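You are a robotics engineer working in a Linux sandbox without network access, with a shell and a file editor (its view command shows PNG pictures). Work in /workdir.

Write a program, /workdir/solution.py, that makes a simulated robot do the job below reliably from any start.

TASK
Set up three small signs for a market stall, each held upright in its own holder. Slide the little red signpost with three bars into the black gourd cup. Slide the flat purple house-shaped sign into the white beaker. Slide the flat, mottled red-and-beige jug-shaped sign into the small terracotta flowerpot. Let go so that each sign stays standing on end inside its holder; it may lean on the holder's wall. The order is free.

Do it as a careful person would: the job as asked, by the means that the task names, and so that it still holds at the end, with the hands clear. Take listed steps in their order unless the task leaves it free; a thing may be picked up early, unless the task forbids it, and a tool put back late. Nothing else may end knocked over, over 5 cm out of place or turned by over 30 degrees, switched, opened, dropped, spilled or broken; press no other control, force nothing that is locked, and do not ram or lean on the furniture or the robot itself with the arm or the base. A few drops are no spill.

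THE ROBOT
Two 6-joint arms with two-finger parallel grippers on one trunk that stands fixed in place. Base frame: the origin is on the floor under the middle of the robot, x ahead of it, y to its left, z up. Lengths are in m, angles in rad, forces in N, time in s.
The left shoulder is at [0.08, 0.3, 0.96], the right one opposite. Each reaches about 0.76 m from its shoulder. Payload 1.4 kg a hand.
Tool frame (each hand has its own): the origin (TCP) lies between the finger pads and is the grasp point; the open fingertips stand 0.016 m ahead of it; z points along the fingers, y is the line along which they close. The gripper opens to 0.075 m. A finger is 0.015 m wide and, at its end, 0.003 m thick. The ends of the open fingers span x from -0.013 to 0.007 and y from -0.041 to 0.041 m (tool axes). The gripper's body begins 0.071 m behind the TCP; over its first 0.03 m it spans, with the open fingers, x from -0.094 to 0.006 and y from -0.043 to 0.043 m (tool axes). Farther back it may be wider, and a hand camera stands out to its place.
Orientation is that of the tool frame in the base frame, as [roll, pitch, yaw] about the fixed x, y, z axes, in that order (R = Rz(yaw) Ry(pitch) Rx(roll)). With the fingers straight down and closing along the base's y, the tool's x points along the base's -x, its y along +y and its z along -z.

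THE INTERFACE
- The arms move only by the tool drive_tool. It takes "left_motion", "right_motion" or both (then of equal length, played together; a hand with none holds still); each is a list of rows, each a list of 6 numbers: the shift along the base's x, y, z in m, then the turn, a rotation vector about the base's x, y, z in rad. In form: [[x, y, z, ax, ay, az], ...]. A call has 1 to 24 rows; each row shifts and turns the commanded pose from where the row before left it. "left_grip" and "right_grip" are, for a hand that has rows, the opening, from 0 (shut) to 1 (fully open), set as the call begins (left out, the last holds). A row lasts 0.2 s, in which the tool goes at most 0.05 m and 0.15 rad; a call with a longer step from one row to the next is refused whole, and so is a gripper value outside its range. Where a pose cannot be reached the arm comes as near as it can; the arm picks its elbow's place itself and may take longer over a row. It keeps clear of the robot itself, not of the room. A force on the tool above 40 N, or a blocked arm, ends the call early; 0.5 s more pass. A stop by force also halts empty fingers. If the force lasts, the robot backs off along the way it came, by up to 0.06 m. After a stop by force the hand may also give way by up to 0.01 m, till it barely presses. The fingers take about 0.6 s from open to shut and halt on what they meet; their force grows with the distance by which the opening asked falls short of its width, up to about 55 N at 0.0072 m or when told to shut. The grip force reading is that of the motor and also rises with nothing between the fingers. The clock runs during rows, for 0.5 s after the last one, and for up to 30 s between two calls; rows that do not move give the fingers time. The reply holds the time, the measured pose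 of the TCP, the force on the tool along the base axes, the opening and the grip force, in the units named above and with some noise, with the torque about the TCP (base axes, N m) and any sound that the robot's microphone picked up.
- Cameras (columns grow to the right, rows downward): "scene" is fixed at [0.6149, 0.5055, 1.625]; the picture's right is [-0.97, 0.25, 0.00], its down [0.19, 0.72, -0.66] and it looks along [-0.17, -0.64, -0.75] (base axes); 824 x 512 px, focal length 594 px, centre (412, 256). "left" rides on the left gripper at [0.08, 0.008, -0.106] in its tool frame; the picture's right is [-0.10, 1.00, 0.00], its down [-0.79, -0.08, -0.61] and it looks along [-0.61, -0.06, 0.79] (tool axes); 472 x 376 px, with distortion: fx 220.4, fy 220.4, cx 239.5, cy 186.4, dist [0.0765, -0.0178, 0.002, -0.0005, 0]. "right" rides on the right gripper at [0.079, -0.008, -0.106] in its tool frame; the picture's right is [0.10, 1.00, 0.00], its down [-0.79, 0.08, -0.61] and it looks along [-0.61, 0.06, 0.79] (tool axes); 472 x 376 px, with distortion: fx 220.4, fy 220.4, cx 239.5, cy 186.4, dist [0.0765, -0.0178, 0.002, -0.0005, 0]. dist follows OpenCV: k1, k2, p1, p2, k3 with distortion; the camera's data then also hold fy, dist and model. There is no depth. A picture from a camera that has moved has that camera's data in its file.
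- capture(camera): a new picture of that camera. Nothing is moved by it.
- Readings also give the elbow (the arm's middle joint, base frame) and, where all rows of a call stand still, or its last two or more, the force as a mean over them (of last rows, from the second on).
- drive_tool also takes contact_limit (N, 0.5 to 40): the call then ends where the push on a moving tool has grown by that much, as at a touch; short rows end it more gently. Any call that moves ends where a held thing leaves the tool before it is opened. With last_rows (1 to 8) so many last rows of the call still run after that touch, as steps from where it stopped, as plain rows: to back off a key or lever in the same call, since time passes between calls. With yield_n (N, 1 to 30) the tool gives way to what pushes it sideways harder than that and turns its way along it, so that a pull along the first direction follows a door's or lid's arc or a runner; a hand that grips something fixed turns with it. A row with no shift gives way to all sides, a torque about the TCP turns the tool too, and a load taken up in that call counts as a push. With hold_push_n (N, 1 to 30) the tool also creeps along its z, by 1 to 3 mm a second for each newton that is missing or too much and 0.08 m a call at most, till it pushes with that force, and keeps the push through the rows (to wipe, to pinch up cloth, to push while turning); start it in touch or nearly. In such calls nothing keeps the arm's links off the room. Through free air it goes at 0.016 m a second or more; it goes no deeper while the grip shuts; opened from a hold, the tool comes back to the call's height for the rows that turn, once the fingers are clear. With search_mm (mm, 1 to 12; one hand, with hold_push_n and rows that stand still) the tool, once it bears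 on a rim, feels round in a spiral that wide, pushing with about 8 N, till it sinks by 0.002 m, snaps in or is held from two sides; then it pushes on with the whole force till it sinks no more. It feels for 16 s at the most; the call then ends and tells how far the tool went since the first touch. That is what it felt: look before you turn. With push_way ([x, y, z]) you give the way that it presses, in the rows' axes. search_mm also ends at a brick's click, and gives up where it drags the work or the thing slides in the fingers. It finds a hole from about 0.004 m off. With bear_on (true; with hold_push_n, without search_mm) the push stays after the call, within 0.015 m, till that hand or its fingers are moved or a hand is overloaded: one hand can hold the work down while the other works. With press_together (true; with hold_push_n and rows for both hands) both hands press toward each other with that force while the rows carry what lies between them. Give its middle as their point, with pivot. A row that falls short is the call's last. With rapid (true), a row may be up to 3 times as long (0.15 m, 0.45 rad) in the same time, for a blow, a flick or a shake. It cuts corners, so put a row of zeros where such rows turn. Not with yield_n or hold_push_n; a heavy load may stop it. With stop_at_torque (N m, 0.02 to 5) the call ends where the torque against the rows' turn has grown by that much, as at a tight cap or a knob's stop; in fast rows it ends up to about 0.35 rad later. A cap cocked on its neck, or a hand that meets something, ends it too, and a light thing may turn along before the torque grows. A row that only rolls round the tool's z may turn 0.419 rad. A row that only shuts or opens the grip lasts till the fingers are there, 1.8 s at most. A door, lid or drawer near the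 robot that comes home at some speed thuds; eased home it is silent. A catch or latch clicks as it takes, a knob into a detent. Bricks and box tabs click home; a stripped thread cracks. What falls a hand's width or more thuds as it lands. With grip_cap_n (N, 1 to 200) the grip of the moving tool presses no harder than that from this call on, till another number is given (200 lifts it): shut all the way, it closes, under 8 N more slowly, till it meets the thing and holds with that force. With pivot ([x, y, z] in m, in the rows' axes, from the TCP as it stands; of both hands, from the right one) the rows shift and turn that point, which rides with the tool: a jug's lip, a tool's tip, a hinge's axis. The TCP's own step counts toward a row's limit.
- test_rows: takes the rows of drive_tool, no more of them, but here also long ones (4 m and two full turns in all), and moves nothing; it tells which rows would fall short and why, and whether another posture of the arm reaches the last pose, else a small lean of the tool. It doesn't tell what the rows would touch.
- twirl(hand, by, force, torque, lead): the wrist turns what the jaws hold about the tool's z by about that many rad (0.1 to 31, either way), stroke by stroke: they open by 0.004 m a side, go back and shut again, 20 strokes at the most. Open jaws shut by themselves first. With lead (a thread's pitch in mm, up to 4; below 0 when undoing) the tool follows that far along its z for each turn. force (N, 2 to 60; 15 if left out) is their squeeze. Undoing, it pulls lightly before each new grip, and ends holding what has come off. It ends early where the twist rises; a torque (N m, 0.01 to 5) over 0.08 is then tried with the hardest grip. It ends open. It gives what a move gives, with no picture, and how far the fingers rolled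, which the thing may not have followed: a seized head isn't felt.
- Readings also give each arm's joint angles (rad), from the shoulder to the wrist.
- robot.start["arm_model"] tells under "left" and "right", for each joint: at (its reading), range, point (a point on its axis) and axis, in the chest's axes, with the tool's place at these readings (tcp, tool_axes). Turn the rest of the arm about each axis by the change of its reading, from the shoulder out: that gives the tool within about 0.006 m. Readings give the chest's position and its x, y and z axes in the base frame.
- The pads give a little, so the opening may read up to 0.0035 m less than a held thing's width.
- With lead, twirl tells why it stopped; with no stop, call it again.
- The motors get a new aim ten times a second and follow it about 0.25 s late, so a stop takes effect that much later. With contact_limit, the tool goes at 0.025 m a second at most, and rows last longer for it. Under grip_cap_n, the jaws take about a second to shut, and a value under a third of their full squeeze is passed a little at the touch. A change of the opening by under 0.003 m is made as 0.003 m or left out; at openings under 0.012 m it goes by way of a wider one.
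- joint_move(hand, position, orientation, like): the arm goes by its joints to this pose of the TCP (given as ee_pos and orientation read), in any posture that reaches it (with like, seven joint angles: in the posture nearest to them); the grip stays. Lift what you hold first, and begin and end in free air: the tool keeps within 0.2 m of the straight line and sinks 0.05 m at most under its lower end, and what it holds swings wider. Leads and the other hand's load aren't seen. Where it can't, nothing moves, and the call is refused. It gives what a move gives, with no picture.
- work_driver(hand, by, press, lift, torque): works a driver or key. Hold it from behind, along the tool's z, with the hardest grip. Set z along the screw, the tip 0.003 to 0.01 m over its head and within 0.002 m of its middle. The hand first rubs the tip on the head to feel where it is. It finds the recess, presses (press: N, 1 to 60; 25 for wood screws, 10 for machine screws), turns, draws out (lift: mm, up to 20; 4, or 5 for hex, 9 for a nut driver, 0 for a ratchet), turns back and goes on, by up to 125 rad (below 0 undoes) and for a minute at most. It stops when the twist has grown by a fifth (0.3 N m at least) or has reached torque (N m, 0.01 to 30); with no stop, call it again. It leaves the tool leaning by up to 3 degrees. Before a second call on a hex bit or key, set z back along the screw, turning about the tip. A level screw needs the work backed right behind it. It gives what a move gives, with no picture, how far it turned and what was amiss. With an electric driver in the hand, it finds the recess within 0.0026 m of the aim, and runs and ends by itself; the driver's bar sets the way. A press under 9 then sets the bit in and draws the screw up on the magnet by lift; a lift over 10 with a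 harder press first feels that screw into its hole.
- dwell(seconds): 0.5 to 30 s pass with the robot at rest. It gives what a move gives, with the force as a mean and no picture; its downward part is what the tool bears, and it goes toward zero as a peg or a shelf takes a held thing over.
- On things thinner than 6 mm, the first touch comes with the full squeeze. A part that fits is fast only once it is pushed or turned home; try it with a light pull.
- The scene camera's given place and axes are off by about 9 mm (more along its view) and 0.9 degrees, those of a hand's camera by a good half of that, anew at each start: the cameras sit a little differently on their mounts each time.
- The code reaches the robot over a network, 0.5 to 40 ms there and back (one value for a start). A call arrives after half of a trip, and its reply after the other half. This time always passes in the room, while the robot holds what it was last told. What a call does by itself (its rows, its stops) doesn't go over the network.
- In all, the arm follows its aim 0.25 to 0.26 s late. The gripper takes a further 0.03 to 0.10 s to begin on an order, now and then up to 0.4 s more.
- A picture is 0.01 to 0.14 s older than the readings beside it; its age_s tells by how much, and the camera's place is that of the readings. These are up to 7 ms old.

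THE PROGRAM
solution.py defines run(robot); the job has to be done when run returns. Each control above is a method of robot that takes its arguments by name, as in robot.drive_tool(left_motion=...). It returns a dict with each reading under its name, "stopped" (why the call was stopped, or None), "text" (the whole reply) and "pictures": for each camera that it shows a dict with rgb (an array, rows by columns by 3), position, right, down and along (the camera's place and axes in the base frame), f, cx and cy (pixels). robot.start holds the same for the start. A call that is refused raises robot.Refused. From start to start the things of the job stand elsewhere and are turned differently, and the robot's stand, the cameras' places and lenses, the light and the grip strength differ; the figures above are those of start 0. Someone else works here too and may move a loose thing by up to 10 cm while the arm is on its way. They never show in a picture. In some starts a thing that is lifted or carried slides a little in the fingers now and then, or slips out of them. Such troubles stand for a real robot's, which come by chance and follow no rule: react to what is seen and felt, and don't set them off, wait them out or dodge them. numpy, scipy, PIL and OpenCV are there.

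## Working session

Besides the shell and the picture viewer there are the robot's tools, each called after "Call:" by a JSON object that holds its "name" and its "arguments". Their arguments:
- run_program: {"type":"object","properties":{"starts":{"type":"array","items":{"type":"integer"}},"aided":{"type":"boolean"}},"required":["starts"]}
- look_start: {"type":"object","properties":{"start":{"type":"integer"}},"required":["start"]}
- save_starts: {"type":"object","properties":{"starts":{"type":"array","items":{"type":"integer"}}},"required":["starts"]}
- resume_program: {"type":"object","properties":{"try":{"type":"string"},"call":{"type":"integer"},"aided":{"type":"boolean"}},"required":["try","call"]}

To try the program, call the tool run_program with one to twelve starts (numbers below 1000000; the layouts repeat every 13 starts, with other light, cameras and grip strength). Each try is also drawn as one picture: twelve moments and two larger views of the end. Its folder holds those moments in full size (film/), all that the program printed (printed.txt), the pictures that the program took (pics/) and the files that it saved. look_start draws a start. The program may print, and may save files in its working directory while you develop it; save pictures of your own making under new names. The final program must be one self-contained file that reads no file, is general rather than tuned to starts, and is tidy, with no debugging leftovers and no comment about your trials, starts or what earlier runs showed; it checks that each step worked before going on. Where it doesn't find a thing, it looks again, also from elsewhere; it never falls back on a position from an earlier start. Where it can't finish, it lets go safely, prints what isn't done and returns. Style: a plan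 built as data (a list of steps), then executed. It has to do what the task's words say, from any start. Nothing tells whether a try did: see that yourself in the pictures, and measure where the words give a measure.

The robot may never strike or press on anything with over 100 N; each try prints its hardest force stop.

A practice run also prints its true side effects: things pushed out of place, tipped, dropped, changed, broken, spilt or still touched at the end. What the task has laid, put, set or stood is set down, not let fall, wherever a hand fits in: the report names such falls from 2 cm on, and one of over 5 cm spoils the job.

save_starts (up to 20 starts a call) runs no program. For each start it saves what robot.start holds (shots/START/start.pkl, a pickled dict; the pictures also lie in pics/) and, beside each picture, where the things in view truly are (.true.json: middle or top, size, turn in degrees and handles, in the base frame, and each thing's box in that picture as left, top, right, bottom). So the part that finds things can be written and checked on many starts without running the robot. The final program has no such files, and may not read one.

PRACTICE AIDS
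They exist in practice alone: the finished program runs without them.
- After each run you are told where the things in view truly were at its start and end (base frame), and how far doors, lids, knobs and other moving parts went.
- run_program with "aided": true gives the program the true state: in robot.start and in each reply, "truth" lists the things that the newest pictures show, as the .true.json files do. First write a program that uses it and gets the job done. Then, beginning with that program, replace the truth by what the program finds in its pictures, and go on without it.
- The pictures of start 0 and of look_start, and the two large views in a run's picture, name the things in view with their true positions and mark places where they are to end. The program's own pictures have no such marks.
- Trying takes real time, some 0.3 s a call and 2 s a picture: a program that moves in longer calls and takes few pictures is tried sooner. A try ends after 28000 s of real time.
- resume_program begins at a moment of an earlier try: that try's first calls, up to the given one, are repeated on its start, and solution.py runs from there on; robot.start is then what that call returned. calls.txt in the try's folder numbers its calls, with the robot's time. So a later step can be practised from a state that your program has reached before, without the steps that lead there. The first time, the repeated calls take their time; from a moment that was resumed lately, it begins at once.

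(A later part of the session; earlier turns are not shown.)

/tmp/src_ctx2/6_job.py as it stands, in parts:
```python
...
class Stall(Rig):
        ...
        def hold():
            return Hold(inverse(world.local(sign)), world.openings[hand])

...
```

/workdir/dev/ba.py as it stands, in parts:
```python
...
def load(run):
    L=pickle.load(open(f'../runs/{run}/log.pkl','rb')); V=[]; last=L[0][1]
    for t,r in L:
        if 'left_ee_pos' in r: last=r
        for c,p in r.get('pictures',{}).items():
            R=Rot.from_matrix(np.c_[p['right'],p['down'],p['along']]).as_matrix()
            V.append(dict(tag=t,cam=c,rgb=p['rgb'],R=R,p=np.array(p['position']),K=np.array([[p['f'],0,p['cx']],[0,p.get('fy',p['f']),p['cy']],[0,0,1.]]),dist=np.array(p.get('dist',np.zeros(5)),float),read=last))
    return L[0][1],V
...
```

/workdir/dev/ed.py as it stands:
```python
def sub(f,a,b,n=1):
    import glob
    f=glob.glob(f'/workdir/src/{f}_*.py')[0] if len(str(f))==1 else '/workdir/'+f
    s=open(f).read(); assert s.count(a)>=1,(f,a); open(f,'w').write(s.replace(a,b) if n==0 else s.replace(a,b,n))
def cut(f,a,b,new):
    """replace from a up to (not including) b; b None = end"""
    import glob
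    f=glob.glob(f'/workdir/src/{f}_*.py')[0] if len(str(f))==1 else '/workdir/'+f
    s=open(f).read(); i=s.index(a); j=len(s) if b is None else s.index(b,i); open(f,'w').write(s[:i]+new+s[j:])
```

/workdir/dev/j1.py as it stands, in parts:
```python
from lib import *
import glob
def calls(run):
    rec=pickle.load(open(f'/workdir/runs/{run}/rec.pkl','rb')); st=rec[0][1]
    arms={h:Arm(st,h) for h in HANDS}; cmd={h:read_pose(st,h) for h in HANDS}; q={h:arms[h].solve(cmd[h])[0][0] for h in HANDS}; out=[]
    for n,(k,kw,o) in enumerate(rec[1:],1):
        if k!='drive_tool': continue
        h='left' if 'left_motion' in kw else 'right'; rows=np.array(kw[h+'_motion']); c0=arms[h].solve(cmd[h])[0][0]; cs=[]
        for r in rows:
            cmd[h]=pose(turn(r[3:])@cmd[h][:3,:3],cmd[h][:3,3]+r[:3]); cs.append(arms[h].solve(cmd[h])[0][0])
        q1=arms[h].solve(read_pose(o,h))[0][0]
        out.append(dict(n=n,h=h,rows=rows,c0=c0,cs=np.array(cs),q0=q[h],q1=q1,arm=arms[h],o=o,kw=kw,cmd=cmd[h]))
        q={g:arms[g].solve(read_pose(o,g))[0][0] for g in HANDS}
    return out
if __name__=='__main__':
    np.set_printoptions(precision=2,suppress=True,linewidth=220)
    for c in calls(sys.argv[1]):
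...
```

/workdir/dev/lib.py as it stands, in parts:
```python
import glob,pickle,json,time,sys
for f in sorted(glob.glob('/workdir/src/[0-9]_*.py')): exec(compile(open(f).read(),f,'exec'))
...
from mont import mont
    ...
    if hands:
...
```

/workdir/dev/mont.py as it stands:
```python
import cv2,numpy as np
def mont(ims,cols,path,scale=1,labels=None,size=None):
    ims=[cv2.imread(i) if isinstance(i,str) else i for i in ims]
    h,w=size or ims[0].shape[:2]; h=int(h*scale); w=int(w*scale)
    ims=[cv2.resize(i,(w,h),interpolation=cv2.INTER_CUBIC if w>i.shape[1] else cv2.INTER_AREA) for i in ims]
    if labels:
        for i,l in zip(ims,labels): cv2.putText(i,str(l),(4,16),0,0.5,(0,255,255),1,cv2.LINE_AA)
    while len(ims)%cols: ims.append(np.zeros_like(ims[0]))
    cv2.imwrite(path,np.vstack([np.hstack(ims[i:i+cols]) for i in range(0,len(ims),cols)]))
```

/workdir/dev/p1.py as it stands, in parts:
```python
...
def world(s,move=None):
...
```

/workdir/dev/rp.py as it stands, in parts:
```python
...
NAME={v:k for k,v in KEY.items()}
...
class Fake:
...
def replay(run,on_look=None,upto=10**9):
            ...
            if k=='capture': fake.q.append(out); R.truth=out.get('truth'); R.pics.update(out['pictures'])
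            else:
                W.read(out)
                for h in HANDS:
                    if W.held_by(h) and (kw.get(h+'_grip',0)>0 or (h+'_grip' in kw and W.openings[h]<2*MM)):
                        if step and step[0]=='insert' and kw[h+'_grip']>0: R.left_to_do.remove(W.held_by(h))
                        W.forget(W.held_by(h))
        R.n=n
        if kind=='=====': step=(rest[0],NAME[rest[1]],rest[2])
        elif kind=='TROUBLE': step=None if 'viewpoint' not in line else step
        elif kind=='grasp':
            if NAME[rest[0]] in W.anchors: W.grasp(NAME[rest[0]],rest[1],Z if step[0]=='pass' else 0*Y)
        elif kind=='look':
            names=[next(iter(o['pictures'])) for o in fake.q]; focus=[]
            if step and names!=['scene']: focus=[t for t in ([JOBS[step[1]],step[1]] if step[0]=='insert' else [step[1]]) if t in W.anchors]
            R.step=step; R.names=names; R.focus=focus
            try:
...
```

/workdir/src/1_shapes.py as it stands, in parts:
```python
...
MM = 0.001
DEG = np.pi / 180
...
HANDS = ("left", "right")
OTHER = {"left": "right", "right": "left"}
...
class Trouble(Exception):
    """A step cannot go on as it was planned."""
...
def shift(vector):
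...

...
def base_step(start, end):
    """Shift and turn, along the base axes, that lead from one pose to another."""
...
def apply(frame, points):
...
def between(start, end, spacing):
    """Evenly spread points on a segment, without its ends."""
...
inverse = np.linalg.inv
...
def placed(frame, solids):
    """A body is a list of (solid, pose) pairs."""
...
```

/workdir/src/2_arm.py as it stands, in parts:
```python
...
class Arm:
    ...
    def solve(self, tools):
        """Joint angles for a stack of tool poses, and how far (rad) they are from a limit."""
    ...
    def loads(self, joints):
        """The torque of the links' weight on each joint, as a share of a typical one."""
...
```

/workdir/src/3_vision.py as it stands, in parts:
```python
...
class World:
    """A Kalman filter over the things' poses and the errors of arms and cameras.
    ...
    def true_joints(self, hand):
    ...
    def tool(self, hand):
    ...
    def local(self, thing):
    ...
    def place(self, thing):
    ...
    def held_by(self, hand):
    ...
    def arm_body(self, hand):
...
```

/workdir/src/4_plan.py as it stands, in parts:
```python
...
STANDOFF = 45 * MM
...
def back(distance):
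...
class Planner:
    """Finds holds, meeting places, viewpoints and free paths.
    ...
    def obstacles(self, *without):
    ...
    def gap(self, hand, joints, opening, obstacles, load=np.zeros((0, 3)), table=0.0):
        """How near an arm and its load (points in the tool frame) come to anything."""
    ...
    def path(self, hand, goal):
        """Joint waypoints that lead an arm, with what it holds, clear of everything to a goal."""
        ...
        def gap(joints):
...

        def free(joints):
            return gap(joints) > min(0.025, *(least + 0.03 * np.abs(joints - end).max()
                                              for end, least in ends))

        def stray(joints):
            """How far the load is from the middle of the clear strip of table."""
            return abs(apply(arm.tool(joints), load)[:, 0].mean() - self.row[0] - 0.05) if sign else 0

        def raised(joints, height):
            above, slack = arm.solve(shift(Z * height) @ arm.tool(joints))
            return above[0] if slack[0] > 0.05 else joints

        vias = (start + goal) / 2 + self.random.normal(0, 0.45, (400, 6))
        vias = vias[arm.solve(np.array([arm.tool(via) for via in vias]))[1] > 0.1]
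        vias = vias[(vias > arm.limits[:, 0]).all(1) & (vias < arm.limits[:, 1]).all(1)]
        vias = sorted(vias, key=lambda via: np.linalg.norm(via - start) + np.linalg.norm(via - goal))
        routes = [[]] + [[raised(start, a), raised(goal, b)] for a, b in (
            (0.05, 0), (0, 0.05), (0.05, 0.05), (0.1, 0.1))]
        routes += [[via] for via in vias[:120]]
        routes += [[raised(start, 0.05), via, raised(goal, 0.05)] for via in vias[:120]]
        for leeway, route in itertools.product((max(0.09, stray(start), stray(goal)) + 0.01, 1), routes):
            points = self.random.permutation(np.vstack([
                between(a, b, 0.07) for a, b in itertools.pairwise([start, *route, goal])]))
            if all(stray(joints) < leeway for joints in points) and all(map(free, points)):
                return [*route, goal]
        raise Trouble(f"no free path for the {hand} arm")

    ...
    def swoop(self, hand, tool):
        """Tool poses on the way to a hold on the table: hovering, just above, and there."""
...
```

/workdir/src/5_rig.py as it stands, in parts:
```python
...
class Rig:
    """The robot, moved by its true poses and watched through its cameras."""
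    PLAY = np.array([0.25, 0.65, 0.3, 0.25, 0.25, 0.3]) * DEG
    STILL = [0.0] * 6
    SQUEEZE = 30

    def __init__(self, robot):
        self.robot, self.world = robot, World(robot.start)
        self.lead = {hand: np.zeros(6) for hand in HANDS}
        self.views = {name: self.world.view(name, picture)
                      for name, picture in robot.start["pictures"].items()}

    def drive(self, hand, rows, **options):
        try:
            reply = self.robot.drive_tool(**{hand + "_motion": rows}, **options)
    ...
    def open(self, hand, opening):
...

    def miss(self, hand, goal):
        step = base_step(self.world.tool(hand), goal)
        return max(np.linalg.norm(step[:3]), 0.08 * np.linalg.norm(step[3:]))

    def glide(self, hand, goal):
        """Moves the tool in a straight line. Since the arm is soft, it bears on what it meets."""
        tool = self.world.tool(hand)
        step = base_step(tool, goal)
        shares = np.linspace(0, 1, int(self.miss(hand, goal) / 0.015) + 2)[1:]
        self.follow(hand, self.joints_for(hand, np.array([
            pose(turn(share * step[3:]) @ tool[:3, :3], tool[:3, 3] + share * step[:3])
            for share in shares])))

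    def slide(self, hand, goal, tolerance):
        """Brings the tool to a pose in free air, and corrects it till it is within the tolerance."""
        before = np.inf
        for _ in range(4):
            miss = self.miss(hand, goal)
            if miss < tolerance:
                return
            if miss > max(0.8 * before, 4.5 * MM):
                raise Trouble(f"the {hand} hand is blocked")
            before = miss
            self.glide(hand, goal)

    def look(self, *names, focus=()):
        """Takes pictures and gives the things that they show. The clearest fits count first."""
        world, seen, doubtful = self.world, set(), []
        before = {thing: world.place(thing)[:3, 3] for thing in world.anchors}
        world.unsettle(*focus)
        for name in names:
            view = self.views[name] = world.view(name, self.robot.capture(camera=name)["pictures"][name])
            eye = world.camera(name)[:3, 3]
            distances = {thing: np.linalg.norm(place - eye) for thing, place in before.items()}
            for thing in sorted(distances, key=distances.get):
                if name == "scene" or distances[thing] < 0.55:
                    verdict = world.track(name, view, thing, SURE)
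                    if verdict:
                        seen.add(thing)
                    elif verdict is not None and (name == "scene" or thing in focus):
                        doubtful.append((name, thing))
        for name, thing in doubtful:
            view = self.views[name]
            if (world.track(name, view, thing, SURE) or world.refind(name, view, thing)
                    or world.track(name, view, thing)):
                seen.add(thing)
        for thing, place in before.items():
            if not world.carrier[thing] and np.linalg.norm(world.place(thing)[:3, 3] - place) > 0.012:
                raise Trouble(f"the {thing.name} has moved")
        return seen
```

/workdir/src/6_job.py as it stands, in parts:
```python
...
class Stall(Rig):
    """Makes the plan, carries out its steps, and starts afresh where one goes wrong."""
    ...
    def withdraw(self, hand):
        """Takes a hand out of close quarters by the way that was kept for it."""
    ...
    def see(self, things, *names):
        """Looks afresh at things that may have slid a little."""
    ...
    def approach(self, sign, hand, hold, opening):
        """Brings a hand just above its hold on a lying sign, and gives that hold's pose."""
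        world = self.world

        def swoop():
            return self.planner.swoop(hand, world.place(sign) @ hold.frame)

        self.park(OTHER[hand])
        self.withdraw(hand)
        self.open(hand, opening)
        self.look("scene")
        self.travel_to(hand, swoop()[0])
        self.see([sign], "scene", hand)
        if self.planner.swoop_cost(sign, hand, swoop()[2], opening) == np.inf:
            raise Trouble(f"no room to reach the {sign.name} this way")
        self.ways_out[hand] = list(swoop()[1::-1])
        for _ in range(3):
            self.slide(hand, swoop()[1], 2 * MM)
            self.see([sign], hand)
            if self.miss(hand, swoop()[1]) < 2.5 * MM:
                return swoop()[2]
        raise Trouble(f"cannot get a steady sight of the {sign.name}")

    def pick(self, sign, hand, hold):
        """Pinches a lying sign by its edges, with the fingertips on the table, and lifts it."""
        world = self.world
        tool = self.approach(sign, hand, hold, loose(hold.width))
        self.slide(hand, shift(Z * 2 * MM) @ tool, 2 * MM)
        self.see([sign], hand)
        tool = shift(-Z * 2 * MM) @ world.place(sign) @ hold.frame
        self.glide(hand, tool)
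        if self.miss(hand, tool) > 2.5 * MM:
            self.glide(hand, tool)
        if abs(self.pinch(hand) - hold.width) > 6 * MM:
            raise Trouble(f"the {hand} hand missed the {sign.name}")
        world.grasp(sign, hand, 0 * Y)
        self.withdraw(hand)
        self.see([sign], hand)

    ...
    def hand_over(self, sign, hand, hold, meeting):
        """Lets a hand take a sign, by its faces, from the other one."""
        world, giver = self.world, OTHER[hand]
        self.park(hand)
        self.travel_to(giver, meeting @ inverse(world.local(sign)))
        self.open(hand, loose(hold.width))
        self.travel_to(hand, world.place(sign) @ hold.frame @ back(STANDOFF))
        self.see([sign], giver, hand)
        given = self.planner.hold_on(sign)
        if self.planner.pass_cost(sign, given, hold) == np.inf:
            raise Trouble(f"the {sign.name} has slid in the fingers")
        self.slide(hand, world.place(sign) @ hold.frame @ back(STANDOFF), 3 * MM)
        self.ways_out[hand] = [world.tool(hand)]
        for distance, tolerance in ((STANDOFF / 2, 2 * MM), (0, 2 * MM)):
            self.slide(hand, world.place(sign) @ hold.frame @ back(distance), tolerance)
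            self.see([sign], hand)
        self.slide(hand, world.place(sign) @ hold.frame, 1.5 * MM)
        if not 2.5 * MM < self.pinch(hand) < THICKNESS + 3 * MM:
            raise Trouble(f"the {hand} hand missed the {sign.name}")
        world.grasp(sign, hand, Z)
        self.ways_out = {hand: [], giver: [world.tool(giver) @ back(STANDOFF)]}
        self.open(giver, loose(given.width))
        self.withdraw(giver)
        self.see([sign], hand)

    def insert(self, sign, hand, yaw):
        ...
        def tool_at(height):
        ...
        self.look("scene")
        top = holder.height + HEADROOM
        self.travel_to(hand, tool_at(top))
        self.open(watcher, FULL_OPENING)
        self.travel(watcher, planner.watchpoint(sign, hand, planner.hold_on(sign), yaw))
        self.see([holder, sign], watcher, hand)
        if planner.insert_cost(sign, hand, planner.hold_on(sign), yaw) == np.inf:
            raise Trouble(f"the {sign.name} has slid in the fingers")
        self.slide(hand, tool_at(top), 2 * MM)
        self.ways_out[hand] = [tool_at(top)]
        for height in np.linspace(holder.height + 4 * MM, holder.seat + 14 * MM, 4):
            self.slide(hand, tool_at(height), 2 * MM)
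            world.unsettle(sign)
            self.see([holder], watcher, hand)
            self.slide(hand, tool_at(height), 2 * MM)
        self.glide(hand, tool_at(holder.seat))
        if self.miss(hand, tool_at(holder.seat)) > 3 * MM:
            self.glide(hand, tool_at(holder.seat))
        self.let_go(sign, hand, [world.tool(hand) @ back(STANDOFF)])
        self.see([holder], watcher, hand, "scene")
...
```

```bash
cd /workdir/dev; cat > j2.py <<'E'
from j1 import *
np.set_printoptions(precision=2,suppress=True,linewidth=220)
def jac(arm,q):
    t=arm.tool(q); return np.array([base_step(t,arm.tool(q+1e-5*e))/1e-5 for e in np.eye(6)]).T
if __name__=='__main__':
  for run in ['007_start3','007_start0','007_start9']:
    C=calls(run)
    for h in HANDS:
        c=[x for x in C if x['h']==h]
        E=np.array([(x['cs'][-1]-x['q1'])/DEG for x in c]); T=np.array([jac(x['arm'],x['q1']).T@np.r_[x['o'][h+'_wrist_force'],x['o'][h+'_torque']] for x in c])
        print(run,h,len(c),'e mean',E.mean(0),'sd',E.std(0),'tau sd',T.std(0))
        for j in range(6):
            A=np.c_[E,np.ones(len(E))]; k=np.linalg.lstsq(A,T[:,j],rcond=None)[0]; print('  tau',j,k,'res',(T[:,j]-A@k).std().round(2))
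E
python3 j2.py | head -30; python3 - <<'E'
import pickle
rec=pickle.load(open('/workdir/runs/007_start3/rec.pkl','rb'))
for n in (144,145,146,147,148): print(n,rec[n][1],rec[n][2]['left_joint angles'],rec[n][2]['left_ee_pos'],rec[n][2]['clock'])
E
```

```text
007_start3 left 182 e mean [-0.02  0.18 -0.36  0.05  0.08 -0.01] sd [0.23 0.73 0.64 0.53 0.3  0.34] tau sd [0.5  0.66 1.12 0.76 0.31 0.11]
  tau 0 [-0.54  0.01 -0.11 -0.12  0.18  0.04 -0.05] res 0.49
  tau 1 [ 0.11 -0.51 -0.63  0.15 -0.13  0.23 -0.17] res 0.49
  tau 2 [ 0.44  0.33 -0.76  0.42 -0.58  0.31 -0.43] res 0.84
  tau 3 [ 0.38  0.38 -0.41  0.26 -0.36  0.27 -0.27] res 0.56
  tau 4 [ 0.08  0.02  0.04  0.06 -0.11 -0.04 -0.  ] res 0.3
  tau 5 [ 0.06 -0.02 -0.01 -0.03 -0.04 -0.08  0.01] res 0.1
007_start3 right 150 e mean [ 0.01 -0.22  0.4  -0.39 -0.09 -0.07] sd [0.28 0.72 0.64 0.59 0.32 0.36] tau sd [0.51 0.66 1.19 0.93 0.21 0.14]
  tau 0 [-0.42  0.19 -0.05 -0.15  0.08 -0.04 -0.  ] res 0.48
  tau 1 [ 0.32 -0.34 -0.71 -0.17  0.1  -0.14  0.1 ] res 0.54
  tau 2 [ 0.79  0.56 -0.8  -0.28  0.24 -0.57  0.21] res 0.91
  tau 3 [ 0.63  0.72 -0.33 -0.13  0.19 -0.42  0.17] res 0.66
  tau 4 [ 0.19 -0.1  -0.03  0.01 -0.13 -0.02 -0.01] res 0.19
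  tau 5 [ 0.    0.04 -0.04 -0.04  0.07 -0.08  0.02] res 0.13
007_start0 left 123 e mean [-0.06 -0.18  0.01  0.03 -0.05 -0.11] sd [0.25 0.79 0.69 0.66 0.36 0.4 ] tau sd [0.49 0.82 1.27 0.93 0.28 0.14]
  tau 0 [-0.81  0.19  0.1   0.14  0.15  0.3   0.06] res 0.44
  tau 1 [-0.01 -0.63 -0.75 -0.19  0.18 -0.09 -0.22] res 0.68
  tau 2 [-0.01  0.23 -0.64 -0.35  0.42  0.08 -0.07] res 1.15
  tau 3 [ 0.04  0.38 -0.19 -0.15  0.32 -0.05 -0.  ] res 0.83
  tau 4 [ 0.36 -0.13 -0.09 -0.1  -0.09 -0.26 -0.04] res 0.25
  tau 5 [ 0.05  0.02 -0.02 -0.03 -0.01 -0.05  0.01] res 0.13
007_start0 right 121 e mean [ 0.01  0.05 -0.11 -0.17 -0.04  0.04] sd [0.22 0.78 0.69 0.51 0.35 0.3 ] tau sd [0.46 0.8  1.29 1.03 0.25 0.14]
  tau 0 [-0.64  0.09 -0.13  0.    0.18  0.46 -0.  ] res 0.42
  tau 1 [-0.48 -0.33 -0.53 -0.14  0.53 -0.31 -0.02] res 0.72
  tau 2 [-0.31  0.39 -0.67 -0.45  0.76 -0.16 -0.17] res 1.11
  tau 3 [-0.24  0.55 -0.23 -0.27  0.53 -0.27 -0.09] res 0.89
  tau 4 [ 0.08 -0.12  0.06  0.03 -0.12 -0.24 -0.  ] res 0.21
  tau 5 [ 0.03  0.06 -0.   -0.03  0.08 -0.14  0.  ] res 0.12
007_start9 left 82 e mean [ 0.02  0.11 -0.01 -0.18 -0.06 -0.09] sd [0.24 0.63 0.51 0.44 0.31 0.27] tau sd [0.46 0.72 1.2  0.86 0.22 0.12]
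  tau 0 [-0.42  0.2  -0.13 -0.13  0.16 -0.29 -0.01] res 0.43
144 {'left_motion': [[-0.0021472621829116134, 0.003432905977417189, 0.009338730870983802, -0.0029911308086428955, -0.03594726603263596, 0.008411860516738675], [0.0, 0.0, 0.0, 0.0, 0.0, 0.0]]} [0.389, 0.475, 0.0, 1.489, 0.044, 1.937, 0.147] [0.6183, 0.1288, 1.0194] 231.9
145 {'left_motion': [[0.0005454389264801796, -0.00025603698165904687, -0.02442619266216739, 0.00796886692295708, 0.01885839272261795, 0.0015862068774857418], [-0.0006602769239592021, 0.0002729288223007331, -0.01164247021813769, -0.0007567535067079851, -0.0023123893729213745, 0.0017688185656820348], [0.0, 0.0, 0.0, 0.0, 0.0, 0.0]]} [0.391, 0.478, 0.0, 1.562, -0.054, 1.939, 0.147] [0.618, 0.1285, 1.0041] 233.1
146 {'left_motion': [[-0.0007963052824890848, 0.0007128773385495779, -0.008054951985846603, 0.0051640572075722325, 0.014427540026145541, 0.002135974725718754], [0.0, 0.0, 0.0, 0.0, 0.0, 0.0]]} [0.389, 0.494, 0.0, 1.569, -0.058, 1.939, 0.147] [0.618, 0.1291, 0.9925] 234.0
147 {'left_motion': [[-0.0011778343521361423, 0.0002688303203921827, 0.011754278963746034, -0.008842486131745741, -0.01889762822736595, -0.0003215720974670904], [0.0, 0.0, 0.0, 0.0, 0.0, 0.0]]} [0.389, 0.492, 0.0, 1.583, -0.066, 1.939, 0.145] [0.6165, 0.1296, 0.9891] 234.9
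148 {'left_motion': [[0.0, 0.0, 0.0, 0.0, 0.0, 0.0], [0.0, 0.0, 0.0, 0.0, 0.0, 0.0], [0.0, 0.0, 0.0, 0.0, 0.0, 0.0], [0.0, 0.0, 0.0, 0.0, 0.0, 0.0], [0.0, 0.0, 0.0, 0.0, 0.0, 0.0], [0.0, 0.0, 0.0, 0.0, 0.0, 0.0]], 'grip_cap_n': 30, 'left_grip': 0.0} [0.389, 0.492, 0.0, 1.583, -0.066, 1.939, 0.145] [0.6165, 0.1296, 0.9889] 236.6
```

```bash
cd /workdir/dev; cat > j3.py <<'E'
from j2 import *
import os
D=[]
for run in sorted(os.listdir('/workdir/runs')):
    if run<'005' or not os.path.exists(f'/workdir/runs/{run}/rec.pkl'): continue
    for x in calls(run): x['run']=run; x['loads']=x['arm'].loads(x['q1']); x['J']=jac(x['arm'],x['q1']); x.pop('arm'); x['o'].pop('pictures',None); D.append(x)
pickle.dump(D,open('drives.pkl','wb')); print(len(D))
E
python3 j3.py; cat > j4.py <<'E'
import pickle,numpy as np,itertools,cv2
np.set_printoptions(precision=2,suppress=True,linewidth=220); DEG=np.pi/180
D=pickle.load(open('drives.pkl','rb'))
# big moves with all joints moving monotonically at the end
R=[]
for i,x in enumerate(D):
    cs=np.vstack([x['c0'],x['cs']]); 
    if len(cs)<6 or np.abs(x['rows'][-1]).max()>0: continue
    v=(cs[-2]-cs[-5])/3/DEG
    if np.abs(v).min()<0.4: continue
    e=(cs[-1]-x['q1'])/DEG
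    if np.abs(e).max()<3: R.append((x['run']+x['h'],v,e,x['loads'],x['J']))
print(len(R))
V=np.array([r[1] for r in R]); E=np.array([r[2] for r in R]); L=np.array([r[3] for r in R]); res=[]
for j in range(6):
    A=np.c_[np.sign(V[:,j]),V[:,j],L[:,j],np.ones(len(V))]; k=np.linalg.lstsq(A,E[:,j],rcond=None)[0]; res.append(E[:,j]-A@k); print(j,k,res[-1].std().round(2))
res=np.array(res).T; print(np.corrcoef(res.T))
cart=np.array([r[4]@e*DEG for r,e in zip(R,res)])*np.r_[1e3,1e3,1e3,1/DEG,1/DEG,1/DEG]; print(cart.std(0)); print(np.corrcoef(cart.T))
for k in sorted(set(r[0] for r in R)):
    m=np.array([r[0]==k for r in R]); print(k,m.sum(),res[m].mean(0),res[m].std(0),cart[m].mean(0),cart[m].std(0))
E
python3 j4.py
```

```text
2211
224
0 [ 0.19  0.    0.   -0.04] 0.27
1 [ 0.53  0.01 -0.37  0.46] 0.37
2 [ 0.47  0.    0.69 -0.92] 0.56
3 [ 0.34  0.02 -0.27  0.31] 0.55
4 [ 0.35 -0.01 -0.14 -0.01] 0.29
5 [ 0.32 -0.   -0.57 -0.05] 0.29
[[ 1.    0.03  0.13 -0.18  0.77  0.61]
 [ 0.03  1.   -0.66  0.39  0.15 -0.26]
 [ 0.13 -0.66  1.   -0.84 -0.02  0.35]
 [-0.18  0.39 -0.84  1.   -0.02 -0.46]
 [ 0.77  0.15 -0.02 -0.02  1.    0.33]
 [ 0.61 -0.26  0.35 -0.46  0.33  1.  ]]
[1.37 1.08 2.09 0.24 0.32 0.16]
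[[ 1.   -0.06 -0.1   0.18 -0.19  0.08]
 [-0.06  1.    0.05  0.07  0.09  0.01]
 [-0.1   0.05  1.   -0.06 -0.36  0.11]
 [ 0.18  0.07 -0.06  1.    0.28 -0.12]
 [-0.19  0.09 -0.36  0.28  1.   -0.16]
 [ 0.08  0.01  0.11 -0.12 -0.16  1.  ]]
005_start7left 9 [-0.04  0.07  0.1  -0.09  0.   -0.08] [0.18 0.22 0.33 0.35 0.11 0.14] [ 0.4   0.58 -1.1   0.08  0.03 -0.02] [0.99 0.83 1.39 0.16 0.22 0.12]
005_start7right 6 [ 0.12 -0.07  0.06 -0.13  0.14  0.03] [0.17 0.17 0.25 0.18 0.23 0.1 ] [ 0.11  0.58  0.23 -0.05 -0.15  0.01] [0.81 0.85 0.87 0.12 0.15 0.14]
006_start0left 4 [ 0.16  0.1  -0.25  0.18  0.16  0.26] [0.24 0.28 0.15 0.3  0.18 0.28] [ 0.51 -0.37  0.88 -0.04  0.09  0.14] [1.29 0.89 0.9  0.07 0.06 0.08]
006_start0right 9 [0.06 0.22 0.07 0.04 0.03 0.04] [0.21 0.32 0.33 0.38 0.15 0.27] [ 0.35  0.04 -2.36 -0.08  0.31  0.01] [1.54 1.05 1.35 0.17 0.28 0.16]
006_start1left 8 [ 0.2  -0.18  0.41 -0.31  0.12  0.2 ] [0.21 0.37 0.5  0.36 0.22 0.27] [-0.46 -0.71 -0.99  0.04 -0.02  0.  ] [1.48 0.74 1.74 0.16 0.15 0.13]
006_start1right 5 [-0.16  0.05  0.25 -0.2  -0.11 -0.14] [0.18 0.28 0.12 0.17 0.15 0.16] [ 0.05 -0.67 -1.38  0.01  0.1  -0.04] [0.32 0.93 1.36 0.11 0.34 0.07]
006_start3left 4 [-0.09  0.13 -0.12  0.02 -0.1  -0.09] [0.14 0.43 0.43 0.44 0.26 0.09] [ 0.35  0.47 -0.25 -0.04  0.02 -0.03] [0.49 1.03 2.5  0.22 0.4  0.12]
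006_start3right 10 [ 0.2   0.05 -0.01  0.06  0.16  0.09] [0.19 0.36 0.5  0.33 0.14 0.19] [-0.68  0.87 -0.78 -0.16  0.07  0.06] [1.06 1.12 1.36 0.19 0.18 0.1 ]
006_start4left 9 [ 0.15  0.14 -0.19  0.1   0.34 -0.02] [0.53 0.7  0.76 0.84 0.92 0.27] [0.25 0.13 0.43 0.2  0.1  0.01] [1.53 1.21 2.18 0.78 0.95 0.3 ]
006_start4right 8 [ 0.06  0.07 -0.01 -0.22 -0.02  0.19] [0.18 0.22 0.22 0.22 0.13 0.13] [ 0.98  0.55  0.26  0.15 -0.09 -0.07] [0.91 0.75 0.74 0.19 0.11 0.08]
006_start8left 12 [-0.19 -0.   -0.97  1.19 -0.12 -0.21] [0.41 0.65 0.7  0.54 0.34 0.46] [-1.71  0.75  4.52 -0.06  0.18 -0.1 ] [1.6  1.32 1.4  0.27 0.4  0.13]
006_start8right 8 [-0.19  0.11 -0.91  1.12 -0.24 -0.3 ] [0.23 0.41 0.95 0.76 0.29 0.38] [ 0.15 -0.79  2.93  0.02  0.15  0.15] [0.7  0.9  2.79 0.18 0.16 0.25]
006_start9left 25 [-0.01  0.07  0.03 -0.14 -0.05 -0.06] [0.16 0.21 0.25 0.24 0.17 0.23] [ 0.66 -0.16 -0.33 -0.05 -0.09 -0.06] [0.8  0.81 1.22 0.12 0.2  0.16]
006_start9right 17 [-0.07 -0.18  0.27 -0.24 -0.05  0.09] [0.23 0.31 0.24 0.23 0.2  0.16] [-0.12 -0.24 -0.18  0.09 -0.14 -0.12] [1.14 0.8  1.2  0.16 0.3  0.11]
007_start0left 10 [-0.1  -0.06 -0.02  0.18 -0.11 -0.07] [0.4  0.28 0.46 0.45 0.28 0.49] [-0.36  0.39  0.38 -0.03  0.   -0.05] [1.58 1.55 1.4  0.15 0.21 0.15]
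007_start0right 10 [ 0.09 -0.08  0.35 -0.38  0.04  0.13] [0.2  0.19 0.36 0.23 0.18 0.13] [ 0.04  0.09 -0.87  0.02 -0.07 -0.04] [1.08 1.   1.5  0.12 0.17 0.14]
007_start2left 14 [-0.03  0.19  0.01 -0.17 -0.03 -0.05] [0.21 0.31 0.26 0.37 0.2  0.28] [ 1.19  0.09 -1.17  0.02 -0.03  0.  ] [1.11 0.69 1.52 0.18 0.22 0.16]
007_start2right 9 [ 0.02 -0.24  0.34 -0.13 -0.04 -0.08] [0.2  0.33 0.28 0.31 0.2  0.24] [-0.58 -0.23 -0.13  0.04 -0.1   0.03] [1.33 0.98 1.32 0.11 0.21 0.12]
007_start3left 14 [-0.03  0.18 -0.16 -0.07  0.1   0.03] [0.24 0.31 0.43 0.4  0.23 0.26] [ 1.28  0.45 -0.19  0.07 -0.04  0.1 ] [1.29 1.26 1.75 0.19 0.26 0.1 ]
007_start3right 17 [ 0.05 -0.22  0.3  -0.19 -0.02  0.05] [0.19 0.35 0.61 0.34 0.15 0.22] [-0.82  0.44 -0.01  0.03 -0.09  0.02] [1.15 0.94 2.12 0.14 0.3  0.12]
007_start9left 6 [-0.01 -0.1   0.2  -0.18 -0.05 -0.09] [0.25 0.19 0.28 0.3  0.19 0.22] [ 0.02  0.26 -0.2  -0.01 -0.03 -0.11] [0.98 1.06 1.15 0.07 0.16 0.09]
007_start9right 10 [-0.06 -0.12  0.01 -0.07 -0.01  0.14] [0.1  0.17 0.29 0.22 0.18 0.21] [ 0.15 -0.27  0.76  0.07 -0.07 -0.14] [0.78 0.64 0.85 0.12 0.14 0.18]
```

```bash
cd /workdir; sed -n '/^\[388 /,/^\[409 /p' runs/007_start3/log.txt | cut -c1-220; ls runs/007_start3 | grep -E "o40[0-9]"; cd dev; python3 -c "
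from mont import mont
import glob
mont(sorted(glob.glob('/workdir/runs/007_start3/o39[89]_*.jpg')+glob.glob('/workdir/runs/007_start3/o40[0-9]_*.jpg')),2,'/workdir/v/m.png',0.8)"
```

```text
[388 594.8] look s:beaker 16.3/0.5 e0.99 p0.77 | s:gourd 9.2/0.6 e0.98 p0.86 | s:pot 8.9/2.2 e0.93 p0.93
[388 594.8]    rel est [-75.5 191.1 141.4] true [-78. 191. 142.] tilt 53 foot [0.963, 1.041]
[388 594.8] PLAN pass house left [9.5 5.2 0. ] a60 at[51.9 -2.9 96.8] ; pass house right [-6.9 75.8  0. ] a-40 at[ 51.   -8.8 102.9] ; insert house right yaw0
[388 594.8] ===== pass house left [9.5 5.2 0. ] a60 at[51.9 -2.9 96.8]
[388 594.8] path right 1 to [51.2 -3.9 97.8]
[390 600.2] path left 1 to [ 48.2   2.8 100.1]
[393 604.0] look s:gourd 9.4/0.6 e0.97 p0.86 | s:beaker 16.3/0.5 e0.99 p0.77 | s:pot 9.3/2.2 e0.94 p0.93 | r:house 0.5/0.4 e0.99 p0.90 | r:beaker 2.9/0.5 e1.00 p0.82 | l:house 1.7/0.8 e0.97 p0.90 | l:gourd 1.5/1.1 e0.87 
[393 604.0]    rel est [-66.7  77.  110.4] true [-68.  78. 111.] tilt 48 foot [0.936, 1.006]
[394 605.7] glide l [0.6 2.4 0.1] [0.3 0.1 0.3] F [2.0, -0.7, -0.8]
[395 606.8] glide l [ 1.3 -0.4 -2.4] [0.3 0.  0.3] F [-3.7, 1.7, 0.0]
[396 607.7] glide l [-0.9  0.3  0.3] [ 0.2 -0.1 -0.1] F [-2.7, 0.7, 0.9]
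[397 607.7] look l:house 0.8/0.2 e1.00 p0.92 | l:gourd 0.7/1.0 e0.88 p0.72 | l:beaker 3.9/0.4 e0.97 p0.78
[397 607.7]    rel est [-67.   76.9 110.5] true [-68.  78. 111.] tilt 48 foot [0.936, 1.006]
[398 609.2] glide l [ 0.4 -1.5  1.7] [ 0.1 -0.4 -0.1] F [-5.9, 2.5, -1.1]
[399 610.2] glide l [-1.9  0.2 -0.1] [-0.   0.2 -0.1] F [-3.9, 1.3, -0.8]
[400 610.2] look l:house 0.4/0.5 e0.98 p0.92 | l:beaker 3.8/0.2 e0.95 p0.78
[400 610.2]    rel est [-67.   76.9 110.5] true [-68.  77. 111.] tilt 48 foot [0.936, 1.006]
[401 611.4] glide l [-1.4  1.  -0.4] [ 0.2 -0.1 -0.2] F [5.5, -2.1, 0.7]
[402 612.4] glide l [ 0.9 -0.2  0.6] [ 0.1 -0.4 -0.2] F [5.9, -2.0, 0.7]
[403 614.9] pinch left 6.3 48.5 F [0.7, 0.3, 0.3]
[403 614.9] grasp house left tcp in sign [11.3  2.9  0. ]
[405 617.3] glide r [-5.6 -0.2 -3.4] [-0.4  0.7  0.3] F [4.4, 1.6, 0.5]
[406 617.3] look l:gourd 1.8/0.8 e0.90 p1.00 | l:beaker 3.3/0.7 e0.94 p0.79
[406 617.3]    rel est [-67.2  76.5 110.6] true [-68.  77. 111.] tilt 49 foot [0.936, 1.006]
[406 617.3] TROUBLE cannot see the purple house sign
[407 619.2] pinch left 6.1 47.6 F [0.2, -0.1, 0.0]
[407 619.2] path right 1 to [ 31. -33. 108.]
[409 623.2] look s:beaker 16.1/0.5 e0.99 p0.77 | s:house 21.8/0.7 e1.00 p0.82 | s:gourd 8.0/1.3 e0.98 p0.85 | s:pot 1.0/2.0 e0.92 p0.83
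o400_left.jpg
o406_left.jpg
```

View /workdir/v/m.png

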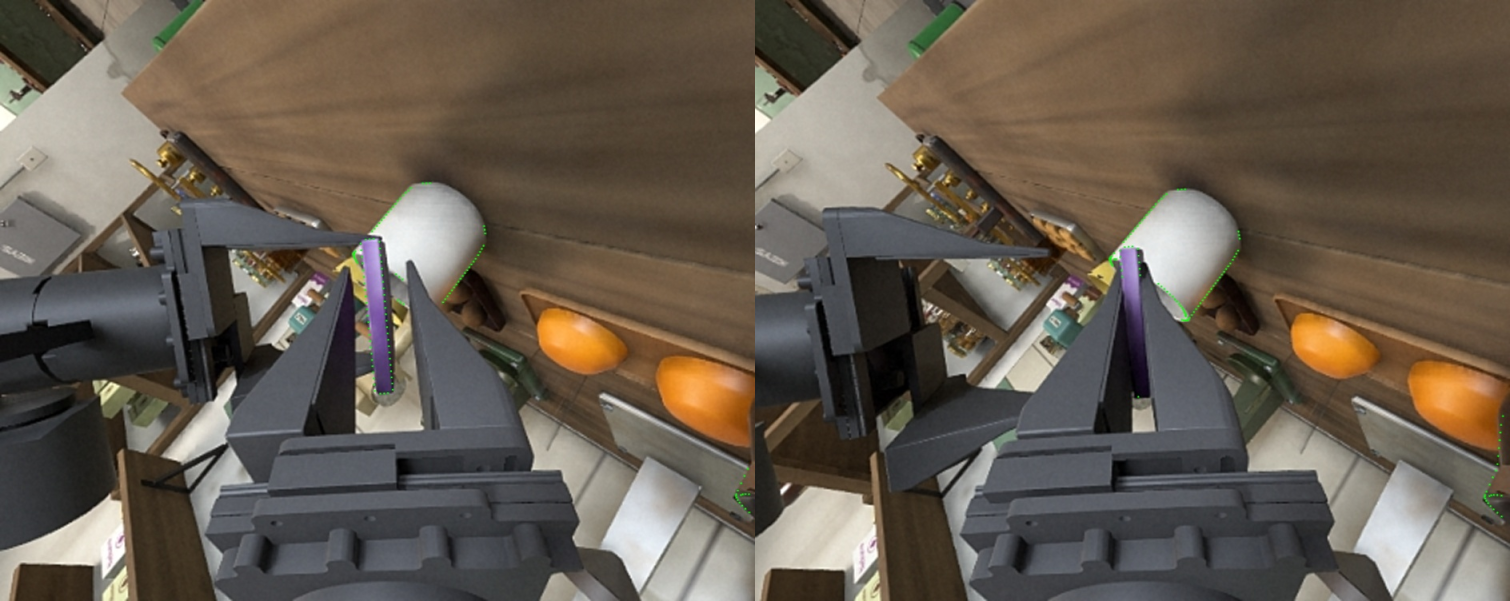

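```bash
cd /workdir/dev; grep -B3 "no free path" ../runs/00[67]*/log.txt | grep -v look | cut -c1-200; cat > r3.py <<'E'
from rp import *
out=[]
for run,n in (('007_start2',188),('007_start0',69),('007_start0',239)):
    R=replay(run,upto=n); W=R.world
    out.append((run,n,W.state,W.anchors and {KEY[k]:v for k,v in W.anchors.items()},{KEY[k]:v for k,v in W.carrier.items()},W.joints,W.openings))
pickle.dump(out,open('nopath.pkl','wb'))
E
time python3 r3.py
```

```text
../runs/006_start8/log.txt-[ 32  58.7]    rel est [-116.3 -130.9   43.3] true [-113. -130.   43.] tilt 1 foot [0.899, 0.907]
../runs/006_start8/log.txt-[ 32  58.7] ===== pass jug right [0. 3. 0.] a90 at[54.   9.3 97.9]
../runs/006_start8/log.txt-[ 32  58.7] path left 1 to [53.2  8.4 99. ]
../runs/006_start8/log.txt:[ 34  63.0] TROUBLE no free path for the right arm
--
../runs/007_start0/log.txt-[ 69 131.5] PLAN pass house right [ 6.9 75.8  0. ] a-140 at[ 56.1   9.2 102.8] ; insert house right yaw180 ; pick jug left [ 0. 28. 14.] tilt-32 cam+1 ; pass jug right [0. 3
../runs/007_start0/log.txt-[ 69 131.5] ===== pass house right [ 6.9 75.8  0. ] a-140 at[ 56.1   9.2 102.8]
../runs/007_start0/log.txt:[ 69 131.5] TROUBLE no free path for the left arm
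--
../runs/007_start0/log.txt-[238 373.2]    rel est [ -98.3 -109.9  136.3] true [-100. -108.  137.] tilt 48 foot [0.962, 1.032]
../runs/007_start0/log.txt-[238 373.2] ===== pass jug left [-8.1 68.9  0. ] a-26 at[ 54.9  -1.1 100.7]
../runs/007_start0/log.txt-[238 373.2] path left 2 to [ 31.  33. 108.]
../runs/007_start0/log.txt:[239 378.4] TROUBLE no free path for the right arm
--
../runs/007_start2/log.txt-[188 253.2]    rel est [-83.6 202.8 104.7] true [-88. 202. 106.] tilt 48 foot [0.932, 1.001]
../runs/007_start2/log.txt-[188 253.2] ===== pass house right [-6.9 75.8  0. ] a-40 at[ 44.9  -8.8 102.9]
../runs/007_start2/log.txt:[188 253.2] TROUBLE no free path for the right arm
real	1m57.792s
user	2m48.277s
sys	0m0.429s
```

```bash
cd /workdir/dev; cat > r4.py <<'E'
from rp import *
def restore(run,state,anchors,carrier,joints,openings):
    rec=pickle.load(open(f'/workdir/runs/{run}/rec.pkl','rb')); W=World(rec[0][1]); W.state=state; W.anchors={NAME[k]:v for k,v in anchors.items()}; W.carrier={NAME[k]:v for k,v in carrier.items()}; W.joints=joints; W.openings=openings
    P=Planner(W); return W,P
CASES=pickle.load(open('nopath.pkl','rb'))
if __name__=='__main__':
  for run,n,*s in CASES:
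    W,P=restore(run,*s); print(run,n,{h:(W.true_joints(h)/DEG).round() for h in HANDS},{h:W.tool(h)[:3,3] for h in HANDS},{KEY[k]:v for k,v in W.carrier.items()})
    for hand in HANDS:
        sign=W.held_by(hand); load=apply(W.local(sign),sign.points) if sign else np.zeros((0,3)); o=OTHER[hand]
        obs=P.obstacles()+W.arm_body(o)+(placed(W.place(W.held_by(o)),W.held_by(o).solids) if W.held_by(o) else [])
        print(hand,'gap',P.gap(hand,W.true_joints(hand),W.openings[hand],obs,load))
        for k in range(3):
            t=time.time()
            try: print(len(P.path(hand,P.parked[hand])),time.time()-t)
            except Trouble as e: print(e,time.time()-t)
E
python3 r4.py
```

```text
007_start2 188 {'left': array([25., 23., 92., 23., 51., 20.]), 'right': array([  9.,  23., 100.,  28.,  35.,  71.])} {'left': array([0.437, 0.   , 0.978]), 'right': array([ 0.445, -0.077,  0.995])} {'gourd': None, 'beaker': None, 'pot': None, 'house': 'left'}
left gap 0.028367893365859292
1 0.09297013282775879
1 0.09517669677734375
1 0.09387898445129395
right gap 0.02358670804587315
no free path for the right arm 1.2651841640472412
no free path for the right arm 1.0361731052398682
no free path for the right arm 1.018070936203003
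007_start0 69 {'left': array([ 11.,  24., 119., -36.,  32., -89.]), 'right': array([-12., -17.,  97.,  73.,  77., -24.])} {'left': array([0.542, 0.089, 0.983]), 'right': array([ 0.307, -0.331,  1.084])} {'gourd': None, 'beaker': None, 'pot': None, 'post': None, 'house': 'left', 'jug': None}
left gap 0.03380481526921621
3 0.09473872184753418
3 0.09489178657531738
3 0.09651446342468262
right gap 0.037156745972521804
1 0.057058095932006836
1 0.057602643966674805
1 0.05780434608459473
007_start0 239 {'left': array([-13., -18.,  99.,  72.,  76., -24.]), 'right': array([20., 33., 81.,  5., 45., 24.])} {'left': array([0.306, 0.333, 1.078]), 'right': array([0.53 , 0.012, 1.009])} {'gourd': None, 'beaker': None, 'pot': None, 'post': None, 'jug': 'right'}
left gap 0.040173301347082385
1 0.057514190673828125
1 0.059531211853027344
1 0.058982133865356445
right gap 0.02438311038476934
1 0.08045125007629395
1 0.07795143127441406
1 0.07823538780212402
```

```bash
cd /workdir/dev; cat > e1.py <<'E'
from ed import *
cut(4,"        def free(joints):","        def stray(joints):",'''        def free(joints, margin):
            return gap(joints) > min(margin, *(least + 0.03 * np.abs(joints - end).max()
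                                               for end, least in ends))

''')
cut(4,"        def raised(joints, height):","        vias = (start",'''        def aside(joints, up, backward=0.0):
            moved, slack = arm.solve(shift(Z * up) @ arm.tool(joints) @ back(backward))
            return moved[0] if slack[0] > 0.05 else joints

''')
cut(4,"        routes = [[]] + [[raised","        raise Trouble(f\"no free path",'''        leavings, comings = ([aside(joints, *way) for way in ((0, 0), (0.05, 0), (0, 0.05), (0.1, 0))]
                             for joints in (start, goal))
        routes = [[], *itertools.product(leavings, comings), *([via] for via in vias[:120])]
        routes += [[leavings[1 + k % 2], via, comings[1 + k // 2 % 2]] for k, via in enumerate(vias[:120])]
        strip = max(0.09, stray(start), stray(goal)) + 0.01
        for (leeway, margin), route in itertools.product(((strip, 0.025), (1, 0.025), (1, 0.013)), routes):
            points = self.random.permutation(np.vstack([
                between(a, b, 0.07) for a, b in itertools.pairwise([start, *route, goal])]))
            if all(stray(each) < leeway for each in points) and all(free(each, margin) for each in points):
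                return [*route, goal]
''')
cut(5,"    def miss(self","    def glide(",'''    def miss(self, hand, goal, weights=1.0):
        step = base_step(self.world.tool(hand), goal)
        return max(np.linalg.norm(weights * step[:3]), 0.08 * np.linalg.norm(step[3:]))

''')
cut(5,"    def slide(self","    def look(",'''    def slide(self, hand, goal, tolerance=2 * MM, weights=1.0):
        """Brings the tool to a pose in free air, and corrects it till it is within the tolerance.

        In free air the misses cancel out; against an obstacle they add up.
        """
        held_back = np.zeros(3)
        for _ in range(4):
            if self.miss(hand, goal, weights) < tolerance:
                return
            self.glide(hand, goal)
            held_back += base_step(self.world.tool(hand), goal)[:3]
            if np.linalg.norm(held_back) > 0.014:
                raise Trouble(f"the {hand} hand is blocked")

''')
sub(5,"    SQUEEZE = 30\n","    SQUEEZE = 30\n    LEVEL = np.array([1, 1, 0.35])\n")
sub(6,"""            self.slide(hand, swoop()[1], 2 * MM)
            self.see([sign], hand)
            if self.miss(hand, swoop()[1]) < 2.5 * MM:""","""            self.slide(hand, swoop()[1], weights=self.LEVEL)
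            self.see([sign], hand)
            if self.miss(hand, swoop()[1], self.LEVEL) < 3 * MM:""")
sub(6,"self.slide(hand, shift(Z * 2 * MM) @ tool, 2 * MM)","self.slide(hand, shift(Z * 2 * MM) @ tool, weights=self.LEVEL)",0)
sub(6,"""        for distance, tolerance in ((STANDOFF / 2, 2 * MM), (0, 2 * MM)):
            self.slide(hand, world.place(sign) @ hold.frame @ back(distance), tolerance)""","""        for distance in (STANDOFF / 2, 0):
            self.slide(hand, world.place(sign) @ hold.frame @ back(distance), 2.5 * MM)""")
sub(6,"self.slide(hand, world.place(sign) @ hold.frame, 1.5 * MM)","self.slide(hand, world.place(sign) @ hold.frame)")
sub(6,"""        self.withdraw(giver)
        self.see([sign], hand)""","""        self.withdraw(giver)
        self.see([sign], giver, hand)""")
sub(6,"self.slide(hand, tool_at(top), 2 * MM)","self.slide(hand, tool_at(top), weights=self.LEVEL)")
sub(6,"self.slide(hand, tool_at(height), 2 * MM)","self.slide(hand, tool_at(height), weights=self.LEVEL)",0)
E
python3 e1.py; cat > r5.py <<'E'
from r4 import *
for (run,n,*s),(giver,at) in zip(CASES,((None,0),('left',(56.1,9.2,102.8)),('right',(54.9,-1.1,100.7)))):
    W,P=restore(run,*s)
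    if not giver: print(len(P.path('right',P.parked['right']))); continue
    print(np.linalg.norm(P.meetings[:,:3,3]*100-at,axis=1).min(),P.row)
    rec=pickle.load(open(f'/workdir/runs/{run}/rec.pkl','rb')); S=Stall(Fake(rec)); P=S.planner; P.world=W
    d=np.linalg.norm(P.meetings[:,:3,3]*100-at,axis=1); print(np.sort(d)[:3]); m=P.meetings[d.argmin()]; sign=W.held_by(giver)
    j,sl=W.arms[giver].solve(m@inverse(W.local(sign))); print(j/DEG,sl,W.true_joints(giver)/DEG)
    t=time.time()
    try: print(len(P.path(giver,j[0])),time.time()-t)
    except Trouble as e: print(e)
E
python3 r5.py
```

```text
2
0.3938773877970093 [0.539 0.055 0.864]
[0.058 0.123 0.391]
[[  1.823  32.519 111.001 -52.686  33.705 102.173]] [0.276] [ 10.726  23.725 119.142 -35.778  32.081 -88.822]
2 3.0090043544769287
0.11129053167671932 [ 0.54  -0.002  0.93 ]
[0.043 0.474 0.497]
[[ 11.447  33.835 104.031 -35.69   38.318  95.259]] [0.397] [20.323 33.355 81.379  4.62  45.24  23.853]
1 1.8128931522369385
```

```bash
cd /workdir/dev; python3 - <<'E'
from ed import *
sub('dev/rp.py',"step=(rest[0],NAME[rest[1]],rest[2])","step=(rest[0],NAME[rest[1]],rest[2],rest[3:])")
E
cat > s1.py <<'E'
from rp import *
import copy
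def snap(W): return dict(state=W.state.copy(),doubt=W.doubt.copy(),anchors={KEY[k]:v for k,v in W.anchors.items()},carrier={KEY[k]:v for k,v in W.carrier.items()},joints=dict(W.joints),openings=dict(W.openings),casts=dict(W.casts))
for run in sys.argv[1:]:
    out=[]
    def on(R):
        if len(R.names)==3 and R.step and R.step[0]=='insert':
            out.append(dict(run=run,n=R.n,kind='release',sign=KEY[R.step[1]],hand=R.step[2],yaw=float(R.step[3][0][3:])*DEG,names=R.names,pics={k:R.pics[k] for k in R.names},todo=[KEY[s] for s in R.left_to_do],**snap(R.world)))
        elif R.names==['scene']:
            out.append(dict(run=run,n=R.n,kind='scene',names=R.names,pics={k:R.pics[k] for k in R.names},todo=[KEY[s] for s in R.left_to_do],**snap(R.world)))
    try: replay(run,on)
    except Exception as e: print(run,'replay failed',repr(e))
    pickle.dump(out,open(f'snap_{run}.pkl','wb')); print(run,len(out),flush=True)
E
export OMP_NUM_THREADS=1 OPENBLAS_NUM_THREADS=1; (python3 s1.py 007_start0 007_start2 006_start1 006_start8 > s1a.log 2>&1 &  python3 s1.py 007_start3 007_start9 006_start4 > s1b.log 2>&1; wait); cat s1a.log s1b.log
```

```text
007_start0 26
007_start2 15
006_start1 9
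006_start8 11
007_start3 30
007_start9 14
006_start4 12
```

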